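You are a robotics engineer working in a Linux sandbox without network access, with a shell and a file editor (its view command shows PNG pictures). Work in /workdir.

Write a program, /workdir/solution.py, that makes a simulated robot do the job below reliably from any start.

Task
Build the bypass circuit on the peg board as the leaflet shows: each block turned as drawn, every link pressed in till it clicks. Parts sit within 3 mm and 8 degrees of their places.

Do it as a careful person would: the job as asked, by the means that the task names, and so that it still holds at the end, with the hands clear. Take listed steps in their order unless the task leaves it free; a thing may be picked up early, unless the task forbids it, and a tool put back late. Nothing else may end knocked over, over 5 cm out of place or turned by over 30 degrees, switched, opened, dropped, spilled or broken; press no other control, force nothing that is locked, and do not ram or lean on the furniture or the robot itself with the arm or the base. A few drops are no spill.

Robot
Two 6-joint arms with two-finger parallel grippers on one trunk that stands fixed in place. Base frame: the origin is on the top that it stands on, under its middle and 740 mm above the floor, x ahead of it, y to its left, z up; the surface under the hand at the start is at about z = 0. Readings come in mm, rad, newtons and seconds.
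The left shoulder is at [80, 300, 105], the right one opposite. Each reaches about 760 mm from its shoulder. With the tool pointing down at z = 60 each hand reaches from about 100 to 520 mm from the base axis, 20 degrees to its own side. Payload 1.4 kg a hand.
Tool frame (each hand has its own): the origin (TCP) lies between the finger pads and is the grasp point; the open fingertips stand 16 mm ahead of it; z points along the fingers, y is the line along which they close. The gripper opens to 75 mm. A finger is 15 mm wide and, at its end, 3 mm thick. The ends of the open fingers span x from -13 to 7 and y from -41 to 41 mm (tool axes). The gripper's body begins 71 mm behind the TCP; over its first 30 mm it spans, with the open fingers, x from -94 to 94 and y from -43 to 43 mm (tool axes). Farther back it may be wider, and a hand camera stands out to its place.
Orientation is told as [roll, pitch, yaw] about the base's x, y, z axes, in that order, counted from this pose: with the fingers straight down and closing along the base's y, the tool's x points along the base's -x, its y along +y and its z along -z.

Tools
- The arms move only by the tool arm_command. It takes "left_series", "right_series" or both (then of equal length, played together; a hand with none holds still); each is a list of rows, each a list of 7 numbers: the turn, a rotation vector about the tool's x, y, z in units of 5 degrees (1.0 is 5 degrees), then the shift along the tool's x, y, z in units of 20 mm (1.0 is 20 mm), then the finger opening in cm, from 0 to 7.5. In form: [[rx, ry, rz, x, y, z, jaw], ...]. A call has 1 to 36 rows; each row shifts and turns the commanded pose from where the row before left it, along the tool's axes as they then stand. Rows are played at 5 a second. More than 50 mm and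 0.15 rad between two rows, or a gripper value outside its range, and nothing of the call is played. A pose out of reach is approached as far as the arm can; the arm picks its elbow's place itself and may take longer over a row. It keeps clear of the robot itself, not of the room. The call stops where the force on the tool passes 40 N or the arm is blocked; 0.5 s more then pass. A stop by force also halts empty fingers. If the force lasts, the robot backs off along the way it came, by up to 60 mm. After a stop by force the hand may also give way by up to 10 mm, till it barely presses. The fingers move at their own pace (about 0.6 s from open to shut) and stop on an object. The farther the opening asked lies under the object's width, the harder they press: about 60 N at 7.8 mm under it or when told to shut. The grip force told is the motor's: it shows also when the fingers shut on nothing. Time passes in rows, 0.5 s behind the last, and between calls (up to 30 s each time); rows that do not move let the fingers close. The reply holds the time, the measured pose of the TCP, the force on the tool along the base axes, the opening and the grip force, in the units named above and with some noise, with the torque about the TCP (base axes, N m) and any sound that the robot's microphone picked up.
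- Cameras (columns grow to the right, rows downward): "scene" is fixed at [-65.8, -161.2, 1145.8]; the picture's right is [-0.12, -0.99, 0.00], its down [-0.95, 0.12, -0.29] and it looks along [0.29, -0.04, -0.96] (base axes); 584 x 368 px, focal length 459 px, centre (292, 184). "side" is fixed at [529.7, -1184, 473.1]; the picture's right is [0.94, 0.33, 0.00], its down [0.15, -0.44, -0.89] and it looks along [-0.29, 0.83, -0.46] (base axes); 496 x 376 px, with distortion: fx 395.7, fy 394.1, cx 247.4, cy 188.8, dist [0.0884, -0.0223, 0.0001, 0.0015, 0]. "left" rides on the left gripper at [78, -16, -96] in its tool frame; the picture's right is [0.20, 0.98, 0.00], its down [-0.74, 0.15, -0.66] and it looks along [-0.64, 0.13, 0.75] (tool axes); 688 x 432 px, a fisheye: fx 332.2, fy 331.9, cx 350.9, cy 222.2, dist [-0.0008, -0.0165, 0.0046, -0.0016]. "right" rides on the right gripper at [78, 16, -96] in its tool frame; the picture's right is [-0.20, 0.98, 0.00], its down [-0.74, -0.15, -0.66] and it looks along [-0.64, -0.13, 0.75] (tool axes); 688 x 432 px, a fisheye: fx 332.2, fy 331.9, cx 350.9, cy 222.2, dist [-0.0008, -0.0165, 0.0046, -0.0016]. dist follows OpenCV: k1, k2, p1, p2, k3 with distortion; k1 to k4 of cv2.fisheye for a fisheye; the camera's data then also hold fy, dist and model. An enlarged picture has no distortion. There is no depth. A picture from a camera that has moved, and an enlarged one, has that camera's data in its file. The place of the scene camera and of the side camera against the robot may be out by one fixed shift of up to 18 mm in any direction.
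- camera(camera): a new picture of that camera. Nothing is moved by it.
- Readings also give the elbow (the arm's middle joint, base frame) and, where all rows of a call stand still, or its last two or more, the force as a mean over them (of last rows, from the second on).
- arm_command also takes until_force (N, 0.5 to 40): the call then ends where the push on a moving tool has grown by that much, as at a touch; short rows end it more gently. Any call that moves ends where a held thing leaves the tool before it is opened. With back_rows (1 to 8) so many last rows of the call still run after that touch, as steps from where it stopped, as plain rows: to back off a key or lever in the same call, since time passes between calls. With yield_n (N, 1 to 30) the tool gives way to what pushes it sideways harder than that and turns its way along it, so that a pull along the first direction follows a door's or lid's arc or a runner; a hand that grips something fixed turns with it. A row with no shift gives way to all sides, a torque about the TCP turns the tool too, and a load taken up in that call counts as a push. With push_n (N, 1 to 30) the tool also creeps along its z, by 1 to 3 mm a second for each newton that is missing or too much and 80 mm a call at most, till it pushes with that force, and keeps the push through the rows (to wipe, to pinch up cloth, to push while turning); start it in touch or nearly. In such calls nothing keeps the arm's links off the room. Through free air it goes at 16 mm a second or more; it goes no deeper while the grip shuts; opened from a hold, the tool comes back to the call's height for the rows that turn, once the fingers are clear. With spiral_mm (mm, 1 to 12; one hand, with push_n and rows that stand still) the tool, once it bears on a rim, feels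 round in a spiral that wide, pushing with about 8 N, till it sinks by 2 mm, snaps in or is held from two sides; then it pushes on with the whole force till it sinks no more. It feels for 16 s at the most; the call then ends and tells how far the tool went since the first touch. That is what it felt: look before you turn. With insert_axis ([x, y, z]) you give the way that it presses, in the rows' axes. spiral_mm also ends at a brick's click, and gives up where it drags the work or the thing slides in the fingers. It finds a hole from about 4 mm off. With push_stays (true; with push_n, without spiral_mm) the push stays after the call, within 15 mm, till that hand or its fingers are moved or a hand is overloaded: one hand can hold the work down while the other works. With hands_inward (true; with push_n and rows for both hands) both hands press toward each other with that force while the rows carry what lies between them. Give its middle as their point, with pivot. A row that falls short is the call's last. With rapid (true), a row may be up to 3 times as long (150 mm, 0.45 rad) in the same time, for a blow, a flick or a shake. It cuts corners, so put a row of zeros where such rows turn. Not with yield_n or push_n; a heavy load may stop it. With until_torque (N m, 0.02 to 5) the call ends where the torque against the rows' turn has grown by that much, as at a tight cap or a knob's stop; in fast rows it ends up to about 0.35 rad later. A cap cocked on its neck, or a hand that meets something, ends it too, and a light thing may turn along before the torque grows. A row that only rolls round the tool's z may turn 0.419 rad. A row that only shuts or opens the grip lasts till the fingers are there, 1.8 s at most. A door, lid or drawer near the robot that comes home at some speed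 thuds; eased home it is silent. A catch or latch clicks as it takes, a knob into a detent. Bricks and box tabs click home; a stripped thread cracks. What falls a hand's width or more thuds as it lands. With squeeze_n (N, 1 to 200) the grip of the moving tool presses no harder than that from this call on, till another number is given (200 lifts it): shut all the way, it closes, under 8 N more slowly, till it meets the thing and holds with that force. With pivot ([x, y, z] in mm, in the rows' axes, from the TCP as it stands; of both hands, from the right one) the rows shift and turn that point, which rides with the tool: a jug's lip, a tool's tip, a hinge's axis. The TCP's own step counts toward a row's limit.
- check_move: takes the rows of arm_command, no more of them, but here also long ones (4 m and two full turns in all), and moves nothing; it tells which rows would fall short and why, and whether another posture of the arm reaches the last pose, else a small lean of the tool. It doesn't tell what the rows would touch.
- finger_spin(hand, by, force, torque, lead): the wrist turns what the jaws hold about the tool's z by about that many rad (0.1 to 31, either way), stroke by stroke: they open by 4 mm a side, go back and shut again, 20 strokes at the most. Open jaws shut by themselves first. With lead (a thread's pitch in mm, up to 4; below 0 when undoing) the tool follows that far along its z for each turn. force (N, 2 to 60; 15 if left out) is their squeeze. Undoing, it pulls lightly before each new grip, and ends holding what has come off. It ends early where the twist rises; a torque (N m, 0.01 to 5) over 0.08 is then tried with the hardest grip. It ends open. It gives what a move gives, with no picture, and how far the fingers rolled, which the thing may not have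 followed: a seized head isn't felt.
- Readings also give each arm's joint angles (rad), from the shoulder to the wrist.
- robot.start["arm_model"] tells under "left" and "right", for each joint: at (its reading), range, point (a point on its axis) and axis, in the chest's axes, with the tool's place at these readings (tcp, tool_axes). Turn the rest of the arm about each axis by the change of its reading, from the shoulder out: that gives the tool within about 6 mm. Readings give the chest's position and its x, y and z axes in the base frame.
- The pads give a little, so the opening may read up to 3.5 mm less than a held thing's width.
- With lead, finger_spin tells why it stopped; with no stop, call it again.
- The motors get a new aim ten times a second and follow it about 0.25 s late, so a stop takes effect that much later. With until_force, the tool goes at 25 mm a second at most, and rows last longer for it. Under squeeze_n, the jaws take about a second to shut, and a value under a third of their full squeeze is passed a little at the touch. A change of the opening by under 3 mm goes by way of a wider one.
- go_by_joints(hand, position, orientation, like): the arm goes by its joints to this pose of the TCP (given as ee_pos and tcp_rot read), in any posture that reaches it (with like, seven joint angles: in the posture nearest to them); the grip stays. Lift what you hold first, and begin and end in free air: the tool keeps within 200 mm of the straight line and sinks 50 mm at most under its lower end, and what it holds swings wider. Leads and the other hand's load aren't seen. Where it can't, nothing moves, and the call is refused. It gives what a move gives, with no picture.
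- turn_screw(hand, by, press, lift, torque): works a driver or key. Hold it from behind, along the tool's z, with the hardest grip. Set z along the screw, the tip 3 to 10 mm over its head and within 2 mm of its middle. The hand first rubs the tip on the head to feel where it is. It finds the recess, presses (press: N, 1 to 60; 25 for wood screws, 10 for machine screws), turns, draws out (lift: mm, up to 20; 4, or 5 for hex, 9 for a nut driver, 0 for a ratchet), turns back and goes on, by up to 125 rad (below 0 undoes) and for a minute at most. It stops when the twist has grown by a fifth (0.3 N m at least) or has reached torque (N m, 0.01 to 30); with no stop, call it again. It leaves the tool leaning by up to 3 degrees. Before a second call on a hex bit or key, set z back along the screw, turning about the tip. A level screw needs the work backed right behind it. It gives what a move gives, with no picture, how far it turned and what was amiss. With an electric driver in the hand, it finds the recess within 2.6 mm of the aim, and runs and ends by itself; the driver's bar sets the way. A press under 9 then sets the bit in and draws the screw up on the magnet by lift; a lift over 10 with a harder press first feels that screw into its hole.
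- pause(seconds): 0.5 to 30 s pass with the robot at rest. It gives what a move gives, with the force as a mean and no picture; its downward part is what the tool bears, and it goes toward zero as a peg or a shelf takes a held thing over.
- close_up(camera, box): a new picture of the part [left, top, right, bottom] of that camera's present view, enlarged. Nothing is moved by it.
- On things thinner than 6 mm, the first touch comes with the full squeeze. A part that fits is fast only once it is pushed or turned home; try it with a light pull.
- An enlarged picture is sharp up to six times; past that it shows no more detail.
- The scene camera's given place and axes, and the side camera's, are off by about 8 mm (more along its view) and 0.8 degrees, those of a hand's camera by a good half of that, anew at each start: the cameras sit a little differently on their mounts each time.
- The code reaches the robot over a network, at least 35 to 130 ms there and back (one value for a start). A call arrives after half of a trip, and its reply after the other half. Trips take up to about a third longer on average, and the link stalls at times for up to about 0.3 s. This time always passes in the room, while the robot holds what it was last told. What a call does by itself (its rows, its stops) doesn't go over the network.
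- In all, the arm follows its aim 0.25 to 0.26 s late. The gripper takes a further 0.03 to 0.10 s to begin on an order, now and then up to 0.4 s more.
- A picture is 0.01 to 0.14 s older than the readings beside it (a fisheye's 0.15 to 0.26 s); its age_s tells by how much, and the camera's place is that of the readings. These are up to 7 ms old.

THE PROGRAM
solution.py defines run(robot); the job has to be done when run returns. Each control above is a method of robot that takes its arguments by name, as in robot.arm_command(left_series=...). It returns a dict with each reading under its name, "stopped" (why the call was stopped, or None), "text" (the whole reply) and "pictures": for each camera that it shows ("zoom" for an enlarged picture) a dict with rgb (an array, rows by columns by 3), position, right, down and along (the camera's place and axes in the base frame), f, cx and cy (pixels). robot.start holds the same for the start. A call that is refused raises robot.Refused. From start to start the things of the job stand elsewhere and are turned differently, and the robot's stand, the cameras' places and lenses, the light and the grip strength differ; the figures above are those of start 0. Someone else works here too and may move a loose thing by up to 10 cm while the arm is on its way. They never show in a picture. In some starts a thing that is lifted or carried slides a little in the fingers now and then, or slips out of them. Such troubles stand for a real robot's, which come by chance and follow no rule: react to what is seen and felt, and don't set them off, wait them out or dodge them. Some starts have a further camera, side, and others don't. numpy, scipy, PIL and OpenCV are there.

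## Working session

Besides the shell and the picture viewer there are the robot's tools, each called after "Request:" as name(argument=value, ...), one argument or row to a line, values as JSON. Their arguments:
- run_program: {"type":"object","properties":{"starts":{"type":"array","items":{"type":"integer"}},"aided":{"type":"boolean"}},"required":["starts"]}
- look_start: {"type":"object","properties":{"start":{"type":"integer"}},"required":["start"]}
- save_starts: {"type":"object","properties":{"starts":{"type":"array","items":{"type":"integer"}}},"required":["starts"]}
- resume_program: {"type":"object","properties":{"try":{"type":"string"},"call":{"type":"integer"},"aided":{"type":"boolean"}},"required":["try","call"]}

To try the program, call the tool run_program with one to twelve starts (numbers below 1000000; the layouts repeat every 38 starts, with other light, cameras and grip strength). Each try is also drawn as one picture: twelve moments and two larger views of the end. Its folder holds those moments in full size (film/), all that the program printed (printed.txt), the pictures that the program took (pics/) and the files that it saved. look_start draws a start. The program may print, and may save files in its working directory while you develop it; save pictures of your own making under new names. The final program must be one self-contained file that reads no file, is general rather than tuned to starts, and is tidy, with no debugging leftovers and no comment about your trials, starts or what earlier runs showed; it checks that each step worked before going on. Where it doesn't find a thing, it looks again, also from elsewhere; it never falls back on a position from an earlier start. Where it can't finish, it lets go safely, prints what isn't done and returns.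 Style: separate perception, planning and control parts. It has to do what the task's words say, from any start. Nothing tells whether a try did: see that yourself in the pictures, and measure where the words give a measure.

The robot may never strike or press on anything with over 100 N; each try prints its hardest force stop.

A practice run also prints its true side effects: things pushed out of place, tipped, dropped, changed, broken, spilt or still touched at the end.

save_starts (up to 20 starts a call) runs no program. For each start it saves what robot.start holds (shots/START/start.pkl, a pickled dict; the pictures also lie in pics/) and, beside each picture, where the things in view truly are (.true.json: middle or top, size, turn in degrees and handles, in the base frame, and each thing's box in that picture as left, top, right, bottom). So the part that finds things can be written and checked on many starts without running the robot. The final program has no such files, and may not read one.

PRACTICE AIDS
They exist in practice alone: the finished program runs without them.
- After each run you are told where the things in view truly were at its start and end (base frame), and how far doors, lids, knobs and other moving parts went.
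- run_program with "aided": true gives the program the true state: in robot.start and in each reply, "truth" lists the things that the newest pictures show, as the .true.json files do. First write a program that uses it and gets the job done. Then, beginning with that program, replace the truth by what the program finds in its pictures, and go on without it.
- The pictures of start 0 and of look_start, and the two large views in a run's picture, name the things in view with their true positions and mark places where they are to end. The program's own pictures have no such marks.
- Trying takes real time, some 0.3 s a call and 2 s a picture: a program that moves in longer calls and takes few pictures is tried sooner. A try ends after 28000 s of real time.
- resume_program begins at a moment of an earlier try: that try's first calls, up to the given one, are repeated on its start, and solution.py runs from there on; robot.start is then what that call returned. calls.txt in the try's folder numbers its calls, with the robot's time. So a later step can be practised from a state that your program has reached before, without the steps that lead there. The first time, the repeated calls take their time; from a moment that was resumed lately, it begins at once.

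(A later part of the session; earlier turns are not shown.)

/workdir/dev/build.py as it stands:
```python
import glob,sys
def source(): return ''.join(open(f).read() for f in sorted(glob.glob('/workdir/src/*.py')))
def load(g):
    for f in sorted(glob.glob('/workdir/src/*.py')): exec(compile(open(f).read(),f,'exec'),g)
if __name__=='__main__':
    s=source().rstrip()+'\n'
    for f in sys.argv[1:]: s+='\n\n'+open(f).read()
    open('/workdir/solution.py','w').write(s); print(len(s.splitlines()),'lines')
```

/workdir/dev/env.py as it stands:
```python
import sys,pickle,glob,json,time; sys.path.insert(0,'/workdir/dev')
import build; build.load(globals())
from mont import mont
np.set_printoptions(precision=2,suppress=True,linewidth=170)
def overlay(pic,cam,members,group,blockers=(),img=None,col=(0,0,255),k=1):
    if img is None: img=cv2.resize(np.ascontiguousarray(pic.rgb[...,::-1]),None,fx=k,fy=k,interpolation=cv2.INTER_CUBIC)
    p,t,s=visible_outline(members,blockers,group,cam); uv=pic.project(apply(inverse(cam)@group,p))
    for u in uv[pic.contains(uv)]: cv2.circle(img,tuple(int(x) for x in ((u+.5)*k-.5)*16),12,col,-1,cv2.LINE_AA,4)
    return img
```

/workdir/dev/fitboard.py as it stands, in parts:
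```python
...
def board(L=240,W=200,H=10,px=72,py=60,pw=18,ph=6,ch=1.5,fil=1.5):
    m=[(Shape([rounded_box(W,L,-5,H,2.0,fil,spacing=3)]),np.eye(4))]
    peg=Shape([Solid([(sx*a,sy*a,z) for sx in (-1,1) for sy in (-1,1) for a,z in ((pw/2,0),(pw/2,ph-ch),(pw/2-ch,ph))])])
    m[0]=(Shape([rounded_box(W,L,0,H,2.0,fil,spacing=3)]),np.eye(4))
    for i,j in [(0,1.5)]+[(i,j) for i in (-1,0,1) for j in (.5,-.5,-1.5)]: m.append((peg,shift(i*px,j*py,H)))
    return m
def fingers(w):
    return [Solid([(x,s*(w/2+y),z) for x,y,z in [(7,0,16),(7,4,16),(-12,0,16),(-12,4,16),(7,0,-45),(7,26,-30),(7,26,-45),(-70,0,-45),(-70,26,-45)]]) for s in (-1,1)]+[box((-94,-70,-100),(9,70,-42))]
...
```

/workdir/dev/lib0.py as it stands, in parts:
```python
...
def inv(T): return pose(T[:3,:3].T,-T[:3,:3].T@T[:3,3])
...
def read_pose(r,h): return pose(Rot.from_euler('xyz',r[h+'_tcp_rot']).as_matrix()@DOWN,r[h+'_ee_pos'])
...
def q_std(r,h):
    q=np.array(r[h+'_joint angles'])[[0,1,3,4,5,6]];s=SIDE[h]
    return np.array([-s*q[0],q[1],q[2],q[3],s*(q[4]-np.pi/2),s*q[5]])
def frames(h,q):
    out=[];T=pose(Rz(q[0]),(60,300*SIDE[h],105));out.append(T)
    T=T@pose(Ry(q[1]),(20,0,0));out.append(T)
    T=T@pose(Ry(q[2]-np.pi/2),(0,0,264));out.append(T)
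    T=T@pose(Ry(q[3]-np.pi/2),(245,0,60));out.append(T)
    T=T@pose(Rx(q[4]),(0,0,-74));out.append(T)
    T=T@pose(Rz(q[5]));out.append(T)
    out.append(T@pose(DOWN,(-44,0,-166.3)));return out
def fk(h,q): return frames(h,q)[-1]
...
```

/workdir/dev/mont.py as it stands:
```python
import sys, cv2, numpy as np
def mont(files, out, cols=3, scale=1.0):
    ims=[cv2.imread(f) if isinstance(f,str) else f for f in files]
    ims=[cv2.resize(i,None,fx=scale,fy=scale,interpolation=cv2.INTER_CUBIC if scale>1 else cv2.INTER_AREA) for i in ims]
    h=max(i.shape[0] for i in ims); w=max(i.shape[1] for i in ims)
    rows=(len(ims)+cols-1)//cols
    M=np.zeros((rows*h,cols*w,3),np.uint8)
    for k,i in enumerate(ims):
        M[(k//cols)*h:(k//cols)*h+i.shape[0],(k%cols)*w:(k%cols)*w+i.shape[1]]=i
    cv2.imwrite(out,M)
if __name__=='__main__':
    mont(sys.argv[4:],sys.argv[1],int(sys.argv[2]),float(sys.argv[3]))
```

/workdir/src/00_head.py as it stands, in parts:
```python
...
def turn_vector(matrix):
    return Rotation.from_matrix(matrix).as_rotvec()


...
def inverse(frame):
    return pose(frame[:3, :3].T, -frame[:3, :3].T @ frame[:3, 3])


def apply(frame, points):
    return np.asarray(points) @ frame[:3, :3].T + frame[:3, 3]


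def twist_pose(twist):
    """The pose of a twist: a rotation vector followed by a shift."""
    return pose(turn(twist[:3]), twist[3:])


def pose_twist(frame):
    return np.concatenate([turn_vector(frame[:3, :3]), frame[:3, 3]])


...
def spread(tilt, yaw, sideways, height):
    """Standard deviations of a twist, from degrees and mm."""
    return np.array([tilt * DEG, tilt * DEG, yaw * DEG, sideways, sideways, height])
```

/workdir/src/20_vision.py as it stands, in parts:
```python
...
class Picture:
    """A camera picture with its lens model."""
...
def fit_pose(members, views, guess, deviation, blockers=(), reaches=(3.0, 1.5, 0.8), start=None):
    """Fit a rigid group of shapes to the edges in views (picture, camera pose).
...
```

View /workdir/dev/m1.png

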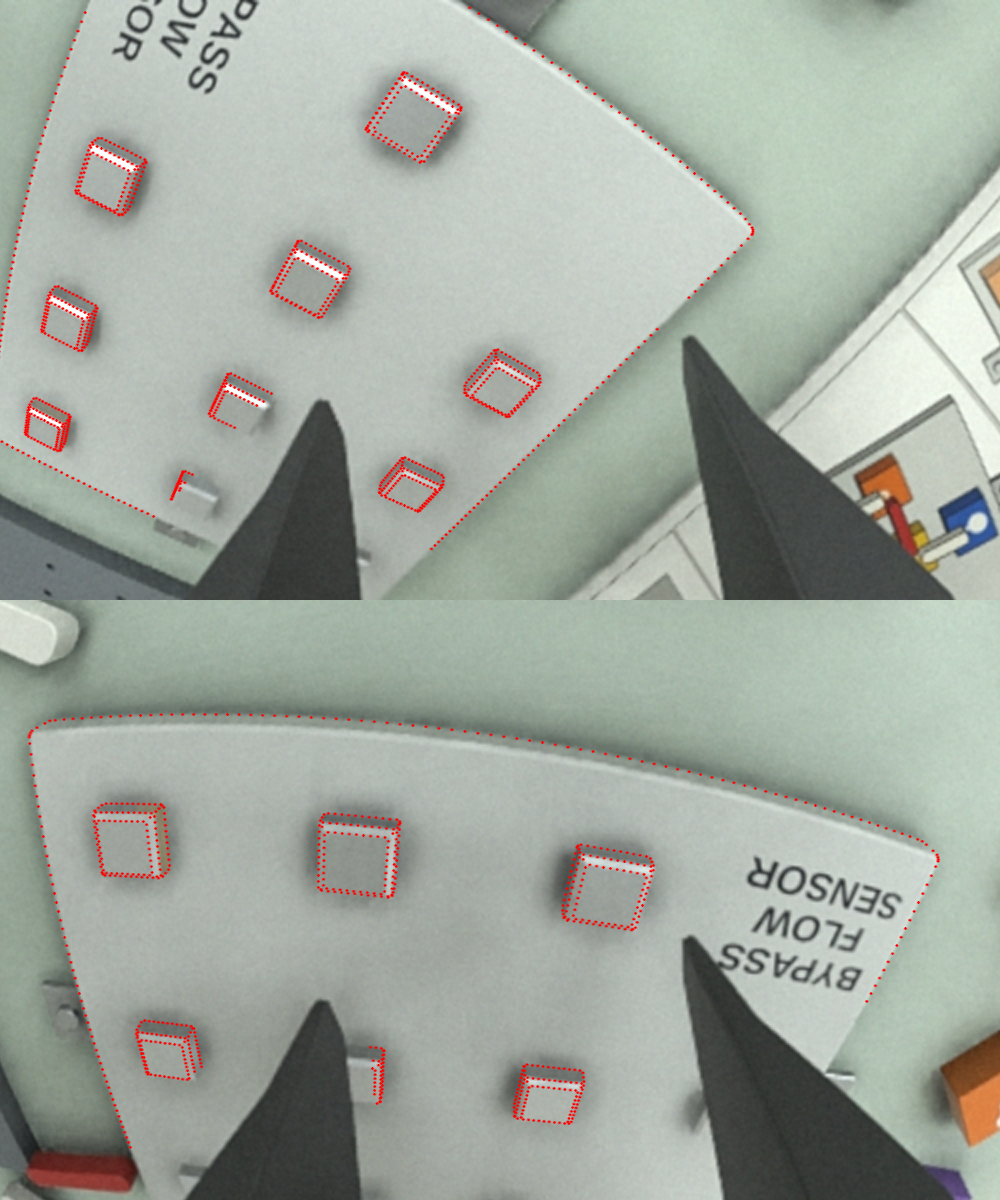

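```bash
cd /workdir/dev
cat > refit.py <<'E'
from env import *
import lib0
from fitboard import board,fingers
fits=pickle.load(open('boardfit.pkl','rb')); M=board(L=244,W=204,H=10,ph=7,ch=1.6); out={}
for run in '07':
    log=pickle.load(open(f'/workdir/runs/008_start{run}/log.pkl','rb'))
    for (h,r,c,Tg),T in list(zip(log,fits[run])):
        pic=Picture(c); bl=[(s,lib0.read_pose(r,h),2) for s in fingers(75)]
        f=fit_pose(M,[(pic,pic.told)],pic.told@T,spread(6,6,20,20),bl,reaches=(3,2,1,.8))
        out.setdefault((run,h),[]).append(dict(q=lib0.q_std(r,h),tool=lib0.read_pose(r,h),told=pic.told,seen=inverse(pic.told)@f.pose,info=f.information,sup=f.support,tg=Tg))
pickle.dump(out,open('boardfit2.pkl','wb'))
E
python3 refit.py
cat > errm.py <<'E'
from env import *
import lib0
from scipy.optimize import least_squares
D=pickle.load(open('boardfit2.pkl','rb'))
def torques(h,q):
    F=lib0.frames(h,q); ax=[F[0][:3,2],F[1][:3,1],F[2][:3,1],F[3][:3,1],F[4][:3,0],F[5][:3,2]]
    ms=[(0,F[0][:3,3]),(1.0,apply(F[1],[0,0,132])),(1.0,apply(F[2],[120,0,50])),(.4,apply(F[3],[0,0,-60])),(.4,apply(F[4],[0,0,-20])),(.7,apply(F[5],[-5,0,-80]))]
    return np.array([sum(np.cross(p-F[j][:3,3],[0,0,-m*9.81e-3])@ax[j] for m,p in ms[j:]) for j in range(6)])
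def model(h,d,x,prev,use):
    q=d['q']; tq=torques(h,q); dq=x[0:6]*use[0]+x[6:12]*tq*use[1]+x[12:18]*np.sign(q-prev)*use[2]+x[30:36]*np.tanh(tq/.02)*use[3]+x[36:42]*(q-[0,.5,1.3,1.4,0,0])*use[4]
    T=twist_pose(x[42:48]*use[5])@lib0.fk(h,q+dq)@inverse(lib0.fk(h,q))@d['told']@twist_pose(x[18:24])
    return pose_twist(inverse(twist_pose(x[24:30]))@T@d['seen'])
if __name__=='__main__':
  for key,ds in D.items():
    h=key[1]; print(key,len(ds),min(d['sup'] for d in ds)); print(' q range',np.ptp([d['q'] for d in ds],axis=0), 'told-mount',pose_twist(inverse(ds[0]['tool'])@ds[0]['told']),pose_twist(inverse(ds[7]['tool'])@ds[7]['told']))
    B=(ds[0]['told']@ds[0]['seen'])[:3,3]
    for use in ([0,0,0,0,0,0],[1,0,0,0,0,0],[1,1,0,0,0,0],[1,1,1,0,0,0],[1,1,1,1,0,0],[1,1,1,1,1,0]):
        sig=np.r_[[.03]*6,[.02]*6,[.01]*6,[.02]*3,[5]*3,.001,.001,.1,100,100,.5,[.01]*6,[.02]*6,[.01]*3,[3]*3]; x0=np.zeros(48); x0[27:29]=B[:2]
        def res(x): return np.concatenate([model(h,d,x,ds[k-1]['q'],use)/[.003,.003,.003,.3,.3,.3] for k,d in enumerate(ds) if k and d['sup']>.55]+[(x-x0)/sig])
        s=least_squares(res,x0,x_scale=sig,max_nfev=8); x=s.x; r=s.fun[:-48].reshape(-1,6)*[.003/DEG,.003/DEG,.003/DEG,.3,.3,.3]
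        print(' ',use,'rms',r.std(0))
        if sum(use)>=3: print('     off',x[:6]/DEG,'flex',x[6:12]/DEG,'\n     back',x[12:18]/DEG,'gs',x[30:36]/DEG,'gain',x[36:42]*100,'mount',x[18:21]/DEG,x[21:24])
E
python3 errm.py
```

```text
('0', 'right') 45 0.5050071530758226
 q range [1.281 1.016 0.969 0.515 0.754 3.288] told-mount [ -0.515  -0.631   1.688  78.04   15.637 -97.276] [ -0.516  -0.632   1.689  77.913  16.445 -97.275]
  [0, 0, 0, 0, 0, 0] rms [1.09  0.806 0.847 2.568 1.948 2.247]
  [1, 0, 0, 0, 0, 0] rms [1.068 0.734 0.833 2.545 1.933 1.77 ]
  [1, 1, 0, 0, 0, 0] rms [1.062 0.722 0.832 2.493 1.902 1.802]
  [1, 1, 1, 0, 0, 0] rms [1.056 0.712 0.816 2.415 1.696 1.723]
     off [ 0.048  0.714 -2.606 -0.995 -0.916 -0.281] flex [-0.    -0.004  0.576 -0.711 -0.315 -0.585] 
     back [-0.148  0.052  0.144  0.104 -0.124  0.166] gs [0. 0. 0. 0. 0. 0.] gain [0. 0. 0. 0. 0. 0.] mount [-0.764  1.072 -0.521] [-4.37  -3.029 -2.816]
  [1, 1, 1, 1, 0, 0] rms [1.057 0.678 0.825 2.319 1.663 1.756]
     off [ 0.052  0.7   -1.941 -1.237 -0.899 -0.418] flex [ 0.    -0.015  0.494  0.193 -2.071 -0.07 ] 
     back [-0.159  0.072  0.165  0.122 -0.102  0.149] gs [-0.     0.078 -0.216 -0.164  0.24  -0.888] gain [0. 0. 0. 0. 0. 0.] mount [-0.696  1.092 -0.624] [-4.608 -2.89  -2.816]
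  [1, 1, 1, 1, 1, 0] rms [1.062 0.639 0.832 2.21  1.647 1.782]
     off [ 0.043  0.466 -2.301 -1.416 -0.938 -0.226] flex [ 0.     0.08   0.418  0.175  1.979 -0.018] 
     back [-0.132 -0.002  0.06   0.115 -0.106  0.254] gs [-0.     0.052 -0.256 -0.124  0.196 -0.216] gain [-1.493 -1.301  0.92   1.31   4.369 -0.243] mount [-0.529  0.915 -0.46 ] [-3.972 -1.958 -3.806]
('7', 'right') 30 0.6051136363636364
 q range [0.593 0.789 1.112 0.567 0.504 3.287] told-mount [ -0.515  -0.635   1.69   78.01   16.044 -97.282] [ -0.516  -0.632   1.692  78.307  16.562 -97.362]
  [0, 0, 0, 0, 0, 0] rms [0.487 1.027 0.378 1.524 2.714 1.69 ]
  [1, 0, 0, 0, 0, 0] rms [0.435 1.046 0.379 1.436 1.979 1.341]
  [1, 1, 0, 0, 0, 0] rms [0.466 0.971 0.377 1.376 1.944 1.328]
  [1, 1, 1, 0, 0, 0] rms [0.469 0.92  0.346 1.243 1.935 1.207]
     off [-0.013  3.384  5.931 -3.753 -0.38  -0.652] flex [-0.    -0.133 -1.062  0.737 -2.767 -2.08 ] 
     back [-0.15  -0.101  0.005 -0.083 -0.038 -0.085] gs [0. 0. 0. 0. 0. 0.] gain [0. 0. 0. 0. 0. 0.] mount [-0.075 -0.178  1.225] [-2.474  2.853 -7.775]
  [1, 1, 1, 1, 0, 0] rms [0.462 0.884 0.373 1.23  1.742 1.256]
     off [-0.021  3.101  4.785 -3.856 -0.381 -0.366] flex [-0.    -0.141 -0.931 -0.601 -2.512 -0.223] 
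     back [-0.166 -0.099  0.016 -0.108 -0.045 -0.112] gs [-0.     0.345  0.532  0.175 -0.139 -2.046] gain [0. 0. 0. 0. 0. 0.] mount [-0.113 -0.303  1.401] [-1.781  2.56  -7.335]
  [1, 1, 1, 1, 1, 0] rms [0.501 0.764 0.502 0.797 1.328 1.206]
     off [ 0.237  0.93   0.188 -2.645 -0.535 -0.818] flex [-0.     0.548 -0.916 -1.607  0.752 -0.31 ] 
     back [-0.113 -0.176 -0.064 -0.122 -0.055 -0.197] gs [-0.     0.103  0.021  0.26  -0.071 -3.198] gain [-4.608 -7.805  3.905  2.765  5.261  0.354] mount [ 0.072 -0.271  1.071] [-1.952  5.058 -9.765]
('7', 'left') 30 0.5049900199600799
 q range [0.787 0.96  1.2   0.555 0.611 3.383] told-mount [ -0.598  -0.49    1.304  78.091 -16.518 -95.356] [ -0.599  -0.49    1.305  77.947 -16.103 -95.858]
  [0, 0, 0, 0, 0, 0] rms [1.238 2.032 0.418 1.308 1.277 2.428]
  [1, 0, 0, 0, 0, 0] rms [1.226 2.046 0.424 1.237 1.231 2.404]
  [1, 1, 0, 0, 0, 0] rms [1.171 1.938 0.442 1.156 1.128 2.406]
  [1, 1, 1, 0, 0, 0] rms [1.187 1.921 0.412 1.041 1.177 2.375]
     off [ 0.021  1.201  0.405 -0.8    0.112  2.771] flex [ 0.    -0.05   0.059 -0.029 -7.107  0.318] 
     back [-0.062  0.018  0.031  0.071 -0.117 -0.097] gs [0. 0. 0. 0. 0. 0.] gain [0. 0. 0. 0. 0. 0.] mount [-0.522 -0.207  0.675] [3.281 0.474 0.085]
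  [1, 1, 1, 1, 0, 0] rms [1.173 1.899 0.401 1.083 1.143 2.358]
     off [ 0.017  0.653  0.585 -0.961  0.038  2.67 ] flex [ 0.    -0.02   0.092  0.087 -9.458 -0.017] 
     back [-0.052  0.012  0.031  0.089 -0.085 -0.072] gs [-0.     0.073  0.065 -0.016  0.301  0.116] gain [0. 0. 0. 0. 0. 0.] mount [-0.438 -0.11   0.558] [ 3.062  0.727 -0.508]
  [1, 1, 1, 1, 1, 0] rms [1.149 1.88  0.388 0.965 1.018 2.366]
     off [ 0.086 -0.002  3.36  -3.068  0.093  2.665] flex [-0.    -0.023  0.121  0.36  -4.551 -0.02 ] 
     back [-0.078  0.011  0.085  0.045 -0.108 -0.205] gs [ 0.    -0.     0.373  0.048  0.282  0.115] gain [ 1.421 -0.057 -0.749  3.625  8.2    0.192] mount [-0.307 -0.109  0.488] [ 3.086  5.693 -6.501]
```

```bash
cd /workdir/dev; cat > t.py <<'E'
from errm import *
for key in [('0','right'),('7','left')]:
    ds=D[key]; print(key)
    for k,d in enumerate(ds):
        T=d['told']@d['seen']; C=np.linalg.inv(d['info']+1e-9*np.eye(6))
        print(k,'%.2f'%d['sup'],np.round(d['q'],2),np.round(turn_vector(T[:3,:3])/DEG,1),np.round(T[:3,3],1),np.round(np.sqrt(np.diag(C)[:2])/DEG,2))
E
python3 t.py; sed -n 1,12p ../runs/008_start0/calls.txt; cat ../runs/008_start0/solution.py
```

```text
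('0', 'right')
0 0.76 [-0.34  0.14  1.78  1.22 -0.   -1.65] [ 1.4  0.5 -1.5] [ 360.  -350.7    2.3] [0.07 0.09]
1 0.81 [ 0.14 -0.11  2.11  1.1   0.   -0.16] [ 0.9  1.4 -0.9] [ 358.3 -348.7   -0.6] [0.09 0.16]
2 0.78 [-0.03  0.38  1.48  1.26 -0.   -0.74] [ 1.2  1.4 -1.4] [ 358.6 -348.8    1.9] [0.08 0.08]
3 0.68 [ 0.02 -0.17  2.05  1.39  0.04  0.36] [ 1.   0.9 -0.8] [ 360.6 -347.8   -0.8] [0.17 0.27]
4 0.85 [-0.11  0.09  2.    1.07  0.02  0.45] [ 0.7  1.  -1.1] [ 360.4 -349.3    1.1] [0.08 0.12]
5 0.77 [-0.09  0.09  1.77  1.14 -0.01 -1.04] [ 1.4  1.3 -1.1] [ 359.3 -348.2    1.1] [0.08 0.08]
6 0.75 [-0.    0.05  1.77  1.33 -0.01 -1.17] [ 1.4  1.4 -1.2] [ 357.2 -347.8    0.2] [0.11 0.14]
7 0.75 [-0.   -0.23  2.28  0.88  0.07  0.56] [ 1.   1.  -0.9] [ 360.  -347.4    0.3] [0.05 0.07]
8 0.76 [0.13 0.3  1.68 1.15 0.01 0.91] [ 0.5  1.1 -1. ] [ 357.6 -346.5    1.7] [0.08 0.1 ]
9 0.79 [ 0.12 -0.25  2.28  1.16  0.07 -0.26] [-1.4  0.9 -3.1] [ 369.  -349.1   -7.2] [1.16 4.33]
10 0.75 [-0.18  0.15  1.73  1.26  0.01  0.49] [ 0.6  1.2 -1.2] [ 360.3 -347.9    1.6] [0.08 0.08]
11 0.78 [ 0.24 -0.05  2.04  0.93 -0.1   0.11] [ 0.8  1.2 -1.2] [ 358.5 -348.8   -0.1] [0.05 0.06]
12 0.68 [-0.31 -0.25  2.2   1.17 -0.01  0.5 ] [ 0.8 -0.3 -1.3] [ 361.2 -349.5    2.5] [0.24 1.11]
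13 0.80 [-0.22  0.27  1.73  1.21  0.12 -0.27] [ 1.3  1.5 -1.1] [ 360.1 -346.9    2.4] [0.09 0.11]
14 0.78 [-0.45  0.06  1.9   1.2   0.02  1.63] [ 0.2  0.8 -1.3] [ 361.8 -349.4    2.9] [0.2  0.19]
15 0.67 [-0.89  0.06  1.92  1.37  0.39 -1.35] [ 1.6  0.5 -1.5] [ 362.  -350.     5.3] [0.15 0.18]
16 0.81 [0.02 0.32 1.48 1.35 0.02 0.42] [ 0.6  1.3 -1.1] [ 358.5 -347.     2.3] [0.09 0.1 ]
17 0.73 [-0.36 -0.53  2.34  1.09 -0.01 -0.04] [ 1.1  1.  -0.8] [ 362.1 -349.8    0.6] [0.08 0.11]
18 0.74 [-0.22  0.1   1.76  1.27 -0.01  0.34] [ 0.7  1.2 -1. ] [ 360.9 -347.2    1.4] [0.08 0.08]
19 0.76 [ 0.1  -0.01  2.06  1.04 -0.    1.55] [ 0.6  0.7 -0.9] [ 357.4 -346.8    0.3] [0.08 0.09]
20 0.76 [ 0.03  0.    1.82  1.3  -0.   -1.63] [ 1.5  1.2 -1.5] [ 356.4 -349.7   -0.5] [0.15 0.13]
21 0.51 [-0.12 -0.55  2.4   1.13 -0.16 -0.87] [ 1.2  3.1 -1.2] [ 361.1 -352.7    2. ] [0.13 0.1 ]
22 0.80 [-0.14  0.05  1.87  1.21 -0.02 -1.61] [ 1.6  0.8 -1.4] [ 358.5 -350.     0.6] [0.09 0.09]
23 0.67 [ 0.01 -0.01  2.05  1.24  0.09 -1.58] [ 1.4  1.5 -1.4] [ 355.2 -354.1   -1.1] [0.29 0.16]
24 0.66 [ 0.39 -0.25  2.09  1.29  0.01 -0.5 ] [ 1.1  1.3 -0.7] [ 361.  -350.4   -2.2] [0.32 0.43]
25 0.79 [ 0.38 -0.26  2.18  1.21 -0.37 -1.66] [ 1.4  1.3 -1.4] [ 356.4 -353.1   -1.9] [0.07 0.07]
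26 0.84 [-0.59 -0.16  2.23  1.06 -0.01  1.56] [-1.3  1.9 -2.4] [ 361.3 -353.9    1.3] [1.47 1.59]
27 0.94 [ 0.01 -0.25  2.29  1.02 -0.08 -1.13] [ 1.4  1.3 -1. ] [ 358.9 -350.5   -0.8] [0.16 0.11]
28 0.83 [-0.11  0.1   1.87  1.16 -0.01  0.23] [ 0.9  1.2 -1.3] [ 359.6 -348.8    1.1] [0.08 0.09]
29 0.59 [-0.33 -0.23  2.14  1.27 -0.01  0.34] [-4.8 -2.7 -6.1] [ 372.9 -359.2   -8.9] [0.51 1.62]
30 0.77 [-0.13  0.23  1.68  1.24 -0.01 -1.5 ] [ 1.5  0.8 -1. ] [ 359.2 -347.8    1.4] [0.09 0.11]
31 0.74 [-0.28 -0.08  1.95  1.32 -0.03  0.73] [ 0.5  0.9 -1.1] [ 359.  -349.1    1.2] [0.19 0.21]
32 0.81 [-0.32 -0.01  1.94  1.21 -0.01 -0.92] [ 1.5  1.  -1.5] [ 360.9 -350.7    1.9] [0.09 0.09]
33 0.82 [-0.25  0.2   1.8   1.03  0.05 -1.1 ] [ 1.5  0.9 -0.9] [ 361.3 -348.3    2.6] [0.08 0.08]
34 0.81 [0.   0.09 2.   1.03 0.01 1.1 ] [ 0.5  0.9 -1. ] [ 358.6 -347.2    1.2] [0.08 0.08]
35 0.58 [ 0.13  0.06  1.84  1.06 -0.05 -1.17] [ 1.3  1.4 -1.1] [ 357.8 -352.6   -0.3] [0.18 0.12]
36 0.76 [-0.45  0.08  1.74  1.32 -0.01  0.61] [ 0.6  0.8 -1.1] [ 362.6 -347.1    2.5] [0.09 0.11]
37 0.74 [-0.01  0.27  1.49  1.32  0.06 -0.99] [ 1.5  1.4 -1.2] [ 357.9 -346.8    0.6] [0.09 0.1 ]
38 0.85 [-0.38  0.24  1.83  1.08  0.01 -0.1 ] [ 0.9  0.9 -1.1] [ 363.1 -349.8    3.1] [0.07 0.09]
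39 0.81 [-0.1   0.47  1.43  1.33  0.05  1.11] [ 0.6  1.2 -1. ] [ 358.5 -344.6    2.7] [0.09 0.09]
40 0.84 [-0.52 -0.12  2.05  1.22  0.01 -0.28] [ 1.   0.9 -1.4] [ 362.2 -352.1    2.1] [0.09 0.09]
41 0.84 [-0.49 -0.08  2.06  1.22 -0.08 -0.17] [ 0.9  1.1 -1. ] [ 362.3 -350.5    1.4] [0.1 0.1]
42 0.69 [ 0.07 -0.    2.05  1.1  -0.02 -1.33] [ 5.   1.7 -1.5] [ 357.2 -352.9   -7.1] [0.23 0.2 ]
43 0.80 [ 0.09 -0.08  2.15  0.91 -0.07  0.65] [ 0.7  0.9 -0.9] [ 359.6 -347.3    0.4] [0.06 0.07]
44 0.86 [ 0.04  0.31  1.67  1.14 -0.02 -1.13] [ 1.3  1.3 -1.3] [ 358.1 -349.4    0.8] [0.13 0.1 ]
('7', 'left')
0 0.80 [-0.8   0.22  1.8   1.13 -0.    0.32] [-1.4  0.3 -2.4] [304.7  -8.5   9.4] [0.11 0.21]
1 0.84 [-1.02  0.22  1.81  1.12  0.27  0.14] [-0.5  1.  -2.5] [302.7  -8.6   7.5] [0.26 0.29]
2 0.54 [-0.75  0.17  1.78  1.18  0.02 -0.67] [-3.9 -4.8 -0. ] [311.8 -15.6   1.4] [0.52 0.44]
3 0.74 [-0.98  0.52  1.25  1.19 -0.    1.11] [-1.9 -0.  -2.7] [311.8 -10.1   8.3] [0.07 0.09]
4 0.80 [-0.87  0.35  1.62  1.18 -0.   -0.68] [-1.   0.8 -2.5] [306.   -5.1   9.1] [0.17 0.13]
5 0.70 [-0.98  0.24  1.84  1.15 -0.3  -0.24] [-1.9 -0.2 -2.5] [310.2 -12.2   4.3] [0.45 0.22]
6 0.76 [-0.83  0.22  1.72  1.19 -0.02  1.34] [-1.7 -0.2 -2.3] [309.1  -9.3   9.9] [0.07 0.09]
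7 0.85 [-1.14  0.31  1.65  1.33  0.03 -0.7 ] [-0.8  1.3 -2.8] [303.7  -9.4   7.7] [0.11 0.09]
8 0.75 [-0.92  0.72  1.06  1.36  0.01  0.93] [-1.9  0.5 -2.4] [311.4  -7.4   8.1] [0.07 0.1 ]
9 0.81 [-1.02  0.27  1.8   1.12  0.06 -1.18] [-0.7  0.6 -2.8] [305.   -7.3   9.1] [0.08 0.09]
10 0.82 [-0.85  0.28  1.73  1.12  0.01  0.3 ] [-1.5  0.6 -2.4] [305.2  -7.9   8.9] [0.11 0.19]
11 0.82 [-1.18  0.14  1.9   1.18  0.17 -0.37] [-0.6  1.3 -2.7] [301.8  -9.2   7.1] [0.25 0.13]
12 0.74 [-0.83  0.42  1.51  1.21  0.02  1.64] [-1.8 -0.2 -2.4] [310.8  -7.9   8.6] [0.07 0.08]
13 0.77 [-0.95 -0.24  2.19  0.93 -0.09 -1.46] [-0.5 -0.3 -2.7] [304.8  -7.3   9.1] [0.06 0.07]
14 0.72 [-0.92  0.18  1.61  1.33 -0.01 -1.74] [-0.4  0.1 -2.6] [308.8  -3.7   8.4] [0.09 0.09]
15 0.79 [-0.83 -0.08  2.06  1.02 -0.04 -1.67] [-0.4 -0.2 -2.4] [306.1  -4.3   8.4] [0.08 0.08]
16 0.73 [-0.63  0.3   1.65  1.19 -0.01  0.71] [-1.4  0.2 -2.3] [306.1  -5.3   9.1] [0.07 0.09]
17 0.76 [-0.92  0.28  1.7   1.35  0.07  1.52] [-1.7  0.5 -2.6] [305.7 -10.8   9. ] [0.09 0.09]
18 0.81 [-0.88  0.34  1.64  1.17  0.02  0.33] [-1.5  0.6 -2.5] [305.8  -8.8   8.8] [0.1  0.18]
19 0.50 [-1.4  -0.17  2.25  0.98  0.31 -0.37] [ 0.1 -1.9 -1. ] [307.1 -20.7  -1.5] [0.17 0.2 ]
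20 0.88 [-0.84  0.36  1.62  1.14  0.01 -0.96] [-0.8  0.6 -2.6] [305.3  -4.1   8.8] [0.17 0.12]
21 0.67 [-0.98  0.05  1.89  1.22 -0.23 -0.13] [ 4.5 -8.9 -0.4] [308.5  -7.3  19.6] [0.51 0.29]
22 0.80 [-0.81  0.01  1.92  1.22 -0.01  0.24] [-1.5  2.5 -2.5] [307.4 -11.    4.8] [0.3  0.46]
23 0.81 [-0.61  0.18  1.69  1.12 -0.13 -0.69] [-0.9  0.1 -2.8] [304.4  -3.    8. ] [0.09 0.08]
24 0.77 [-0.89  0.28  1.53  1.31 -0.01 -0.72] [-0.8  0.7 -2.8] [305.5  -5.1   8.3] [0.11 0.13]
25 0.54 [-1.05  0.21  1.79  0.99 -0.12 -0.68] [-4.1  0.3 -2.5] [307.7 -10.1  10.8] [0.13 0.1 ]
26 0.82 [-0.99  0.53  1.35  1.24 -0.02  1.52] [-1.9 -0.2 -2.6] [313.5  -9.8   8.2] [0.18 0.19]
27 0.72 [-0.77  0.16  1.86  1.11 -0.05 -0.33] [-1.6  4.8 -2.6] [303.3  -7.8   8.2] [0.38 0.76]
28 0.69 [-0.92  0.35  1.38  1.4  -0.01  0.32] [-1.4  0.6 -2.6] [306.2  -9.9   8.6] [0.11 0.09]
29 0.71 [-0.82  0.62  1.05  1.49 -0.06  0.76] [-1.8  0.5 -2.4] [309.4  -7.4   8.4] [0.08 0.09]
1 1.6 s arm_command
2 4.7 s arm_command
3 7.0 s arm_command
4 8.6 s arm_command
5 11.6 s arm_command
6 15.3 s arm_command
7 16.4 s pause
8 16.5 s camera
9 20.2 s arm_command
10 21.3 s pause
11 21.3 s camera
12 23.3 s arm_command
import sys; sys.path.insert(0,'/workdir/dev')
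from lib0 import *
def run(robot):
    sh={'r':robot.start}; arms={h:Arm(robot,h,sh) for h in SIDE}
    B=np.array([358,-338]) if robot.start['right_ee_pos'][0]<200 else np.array([280,0])
    for A in arms.values():
        s=SIDE[A.h]; q=q_std(A.r,A.h)
        A.joint(None,[q[0],-0.2,1.8,1.45,0,0]); A.joint(None,[s*1.5,-0.2,1.8,1.45,0,0])
    rng=np.random.default_rng(1); log=[]
    for h in (['right'] if B[1] else ['right','left']):
        A=arms[h]; s=SIDE[h]; A.joint(None,[0,-0.2,1.8,1.45,0,0]); n=0
        while n<(45 if B[1] else 30):
            p=B+rng.uniform([-170,-130],[50,130]); z=rng.uniform(55,130); az=np.arctan2(p[1]-300*s,p[0]-60)
            yaw=az+rng.uniform(-1.9,1.9); t=rng.normal(0,0.15,2)*(n%2)
            T=down(p[0],p[1],z,yaw,rv([t[0],t[1],0])); q=ik(h,T)
            if q is None or abs(q[3])>1.5 or q[2]<0.35 or abs(q[5])>2: continue
            look=T[:3,:3]@[-.64,0,.75]; c=T[:3,3]+T[:3,:3]@[78,0,-96]; g=c-look*c[2]/look[2]
            if np.abs(g[:2]-B).max()>110 or np.hypot(*c[:2])<150 or np.hypot(*p)<170: continue
            A.joint(T); r=robot.pause(seconds=0.5); sh['r']=r
            log.append((h,{k:v for k,v in r.items() if k!='text'},robot.camera(camera=h)['pictures'][h],T)); n+=1
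        A.joint(None,[0,-0.2,1.8,1.45,0,0]); A.joint(None,[s*1.5,-0.2,1.8,1.45,0,0])
    pickle.dump(log,open('log.pkl','wb'))
```

```bash
cd /workdir/dev; cat > t.py <<'E'
from errm import *
for key,ds in D.items():
    h=key[1]; print(key)
    good=[k for k,d in enumerate(ds) if k and d['sup']>.7 and np.sqrt(np.diag(np.linalg.inv(d['info']+1e-9*np.eye(6)))[:2]).max()<.2*DEG]
    B=(ds[0]['told']@ds[0]['seen'])[:3,3]
    for use in ([0,0,0,0,0,0],[1,0,0,0,0,0],[1,1,0,0,0,0],[1,1,1,0,0,0],[1,1,1,1,0,0],[1,1,1,1,1,0]):
        sig=np.r_[[.03]*6,[.02]*6,[.01]*6,[.02]*3,[5]*3,.001,.001,.1,100,100,.5,[.01]*6,[.02]*6,[.01]*3,[3]*3]; x0=np.zeros(48); x0[27:29]=B[:2]
        def res(x): return np.concatenate([model(h,ds[k],x,ds[k-1]['q'],use)/[.002,.002,.002,.3,.3,.3] for k in good]+[(x-x0)/sig])
        s=least_squares(res,x0,x_scale=sig,max_nfev=8); x=s.x; r=s.fun[:-48].reshape(-1,6)*[.002/DEG,.002/DEG,.002/DEG,.3,.3,.3]
        print(' ',len(good),use,'rms',r.std(0))
        if sum(use) in(1,3,5): print('     off',x[:6]/DEG,'flex',x[6:12]/DEG,'\n     back',x[12:18]/DEG,'gs',x[30:36]/DEG,'gain',x[36:42]*100,'mount',x[18:21]/DEG,x[21:24])
E
python3 t.py
```

```text
('0', 'right')
  32 [0, 0, 0, 0, 0, 0] rms [0.144 0.248 0.195 0.683 1.024 1.182]
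  32 [1, 0, 0, 0, 0, 0] rms [0.151 0.144 0.175 0.413 0.828 0.333]
     off [ 0.019 -0.085  0.947 -1.329 -0.972  0.713] flex [-0.  0. -0. -0.  0. -0.] 
     back [ 0.  0. -0.  0. -0. -0.] gs [0. 0. 0. 0. 0. 0.] gain [0. 0. 0. 0. 0. 0.] mount [-0.449  0.436  0.032] [-1.938 -0.363 -3.698]
  32 [1, 1, 0, 0, 0, 0] rms [0.171 0.123 0.174 0.289 0.825 0.276]
  32 [1, 1, 1, 0, 0, 0] rms [0.158 0.108 0.107 0.242 0.499 0.211]
     off [ 0.023 -0.403  1.435 -0.854 -0.993  0.903] flex [ 0.     0.032 -0.196  0.72  -0.052  0.033] 
     back [-0.116 -0.056 -0.032 -0.035 -0.09  -0.075] gs [0. 0. 0. 0. 0. 0.] gain [0. 0. 0. 0. 0. 0.] mount [-0.412  0.261  0.174] [-1.403 -2.638 -1.055]
  32 [1, 1, 1, 1, 0, 0] rms [0.157 0.107 0.107 0.242 0.502 0.209]
  32 [1, 1, 1, 1, 1, 0] rms [0.154 0.112 0.102 0.224 0.502 0.217]
     off [ 0.022  0.131  1.455 -0.965 -0.983  0.851] flex [-0.    -0.042 -0.184  0.742 -0.495  0.003] 
     back [-0.12  -0.049 -0.021 -0.041 -0.09  -0.067] gs [0.    0.015 0.162 0.01  0.035 0.035] gain [ 0.168  0.854 -0.181  0.129  0.088 -0.014] mount [-0.399  0.307  0.125] [-1.574 -2.41  -1.326]
('7', 'right')
  24 [0, 0, 0, 0, 0, 0] rms [0.158 0.22  0.171 0.998 0.916 0.837]
  24 [1, 0, 0, 0, 0, 0] rms [0.117 0.111 0.166 0.667 0.631 0.508]
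     off [ 0.004  0.018  1.488 -2.747 -0.135 -1.341] flex [ 0. -0. -0.  0. -0.  0.] 
     back [-0.  0.  0.  0. -0. -0.] gs [0. 0. 0. 0. 0. 0.] gain [0. 0. 0. 0. 0. 0.] mount [ 0.224 -0.039  0.659] [-2.458 -2.792  0.282]
  24 [1, 1, 0, 0, 0, 0] rms [0.106 0.106 0.167 0.596 0.632 0.48 ]
  24 [1, 1, 1, 0, 0, 0] rms [0.096 0.074 0.109 0.381 0.392 0.425]
     off [-0.002 -0.552 -0.084 -2.181 -0.274 -1.338] flex [-0.     0.084  0.16   0.448  0.03   0.004] 
     back [-0.127 -0.068 -0.004 -0.049 -0.078 -0.035] gs [0. 0. 0. 0. 0. 0.] gain [0. 0. 0. 0. 0. 0.] mount [ 0.26  -0.036  0.591] [-2.325 -4.737  2.806]
  24 [1, 1, 1, 1, 0, 0] rms [0.095 0.08  0.109 0.372 0.385 0.425]
  24 [1, 1, 1, 1, 1, 0] rms [0.08  0.081 0.107 0.38  0.38  0.405]
     off [-0.013 -1.121 -0.575 -1.658 -0.343 -1.295] flex [ 0.     0.176  0.128 -0.357  1.594 -0.001] 
     back [-0.14  -0.081 -0.016 -0.054 -0.077 -0.007] gs [ 0.    -0.125 -0.064  0.069 -0.043  0.019] gain [ 0.174 -0.827  0.408 -1.063  1.116 -0.093] mount [ 0.273 -0.061  0.596] [-2.279 -6.199  4.332]
('7', 'left')
  19 [0, 0, 0, 0, 0, 0] rms [0.162 0.134 0.179 1.008 0.957 0.598]
  19 [1, 0, 0, 0, 0, 0] rms [0.149 0.128 0.183 0.79  0.726 0.58 ]
     off [-0.023  0.513  0.639 -0.11   0.291  2.006] flex [ 0. -0. -0.  0. -0. -0.] 
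     back [ 0. -0. -0. -0.  0. -0.] gs [0. 0. 0. 0. 0. 0.] gain [0. 0. 0. 0. 0. 0.] mount [-0.408  0.819 -0.182] [ 0.086 -1.126  1.725]
  19 [1, 1, 0, 0, 0, 0] rms [0.095 0.154 0.182 0.743 0.58  0.512]
  19 [1, 1, 1, 0, 0, 0] rms [0.083 0.128 0.084 0.38  0.425 0.461]
     off [-0.03  -0.224  1.917  0.38   0.37   1.884] flex [-0.     0.059 -0.324  1.074 -0.53  -0.251] 
     back [-0.099 -0.064 -0.016 -0.013 -0.143 -0.095] gs [0. 0. 0. 0. 0. 0.] gain [0. 0. 0. 0. 0. 0.] mount [-0.381  0.952 -0.371] [-0.381 -3.706  5.048]
  19 [1, 1, 1, 1, 0, 0] rms [0.087 0.121 0.086 0.372 0.41  0.47 ]
  19 [1, 1, 1, 1, 1, 0] rms [0.088 0.12  0.088 0.376 0.361 0.489]
     off [-0.031  0.504  1.483  0.322  0.375  1.912] flex [ 0.    -0.036 -0.255  0.769 -0.443 -0.01 ] 
     back [-0.098 -0.062 -0.008 -0.023 -0.146 -0.139] gs [ 0.     0.056  0.165  0.04  -0.008 -0.121] gain [-0.036  0.879 -0.315 -0.436 -0.169  0.083] mount [-0.378  0.942 -0.345] [-0.399 -3.667  4.98 ]
```

```bash
cd /workdir
cat runs/004_start0/solution.py; python3 - <<'E'
import pickle
log=pickle.load(open('runs/004_start0/log.pkl','rb'))
for l in log: print([ (x if not isinstance(x,dict) else ('pic',x['rgb'].shape,round(x['f'])) if 'rgb' in x else 'reading') for x in l])
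E
```

```text
import sys; sys.path.insert(0,'/workdir/dev')
from lib0 import *
def run(robot):
    sh={'r':robot.start}; R=Arm(robot,'right',sh); L=Arm(robot,'left',sh)
    log=[]
    side=robot.start['pictures']['side']
    def shot(p,half):
        d=np.array(p)-side['position']; u=side['f']*(d@side['right'])/(d@side['along'])+side['cx']; v=side['f']*(d@side['down'])/(d@side['along'])+side['cy']
        r=robot.close_up(camera='side',box=[float(max(0,u-half)),float(max(0,v-half*.76)),float(u+half),float(v+half*.76)]); log.append(r)
    for yaw,jaw in ((0.33,75),(0.33,12),(0.33-np.pi/2,12),(0.33-np.pi/2,40),(0.33-np.pi/2,75),(0.33-np.pi*0.75,40)):
        T=down(300,-560,140,yaw); R.joint(T); R.line(T); R.grip(jaw); print(R.T[:3,3],q_std(R.r,'right'),R.r['right_grip_width'])
        shot(T[:3,3]+[0,0,70],95)
    for jaw in (0,12,20,30,40,55,75):
        R.grip(jaw); print(R.r['right_grip_width']); log.append(robot.camera(camera='right'))
    print(log[-1]['text'], log[-1].keys())
    pickle.dump(log,open('log.pkl','wb'))
['stopped', 'text', '2.60 times; it has an f, cx and cy of its own', 'pictures']
['stopped', 'text', '2.60 times; it has an f, cx and cy of its own', 'pictures']
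['stopped', 'text', '2.60 times; it has an f, cx and cy of its own', 'pictures']
['stopped', 'text', '2.60 times; it has an f, cx and cy of its own', 'pictures']
['stopped', 'text', '2.60 times; it has an f, cx and cy of its own', 'pictures']
['stopped', 'text', '2.60 times; it has an f, cx and cy of its own', 'pictures']
['stopped', 'text', 'taken', 'pictures']
['stopped', 'text', 'taken', 'pictures']
['stopped', 'text', 'taken', 'pictures']
['stopped', 'text', 'taken', 'pictures']
['stopped', 'text', 'taken', 'pictures']
['stopped', 'text', 'taken', 'pictures']
['stopped', 'text', 'taken', 'pictures']
```

```bash
cd /workdir; python3 - <<'E'
import pickle,sys,numpy as np,cv2
sys.path.insert(0,'dev')
from mont import mont
log=pickle.load(open('runs/004_start0/log.pkl','rb'))
g=lambda a:(255*(a/255.)**.55).astype('u1')[...,::-1].copy()
ims=[g(list(l['pictures'].values())[0]['rgb']) for l in log]
mont([i[100:,60:440] for i in ims[:6]],'dev/m1.png',3,1.3)
mont([ims[k][130:,130:600] for k in (6,7,10,12)],'dev/m2.png',2,1.6)
E
```

```text
(no output)
```

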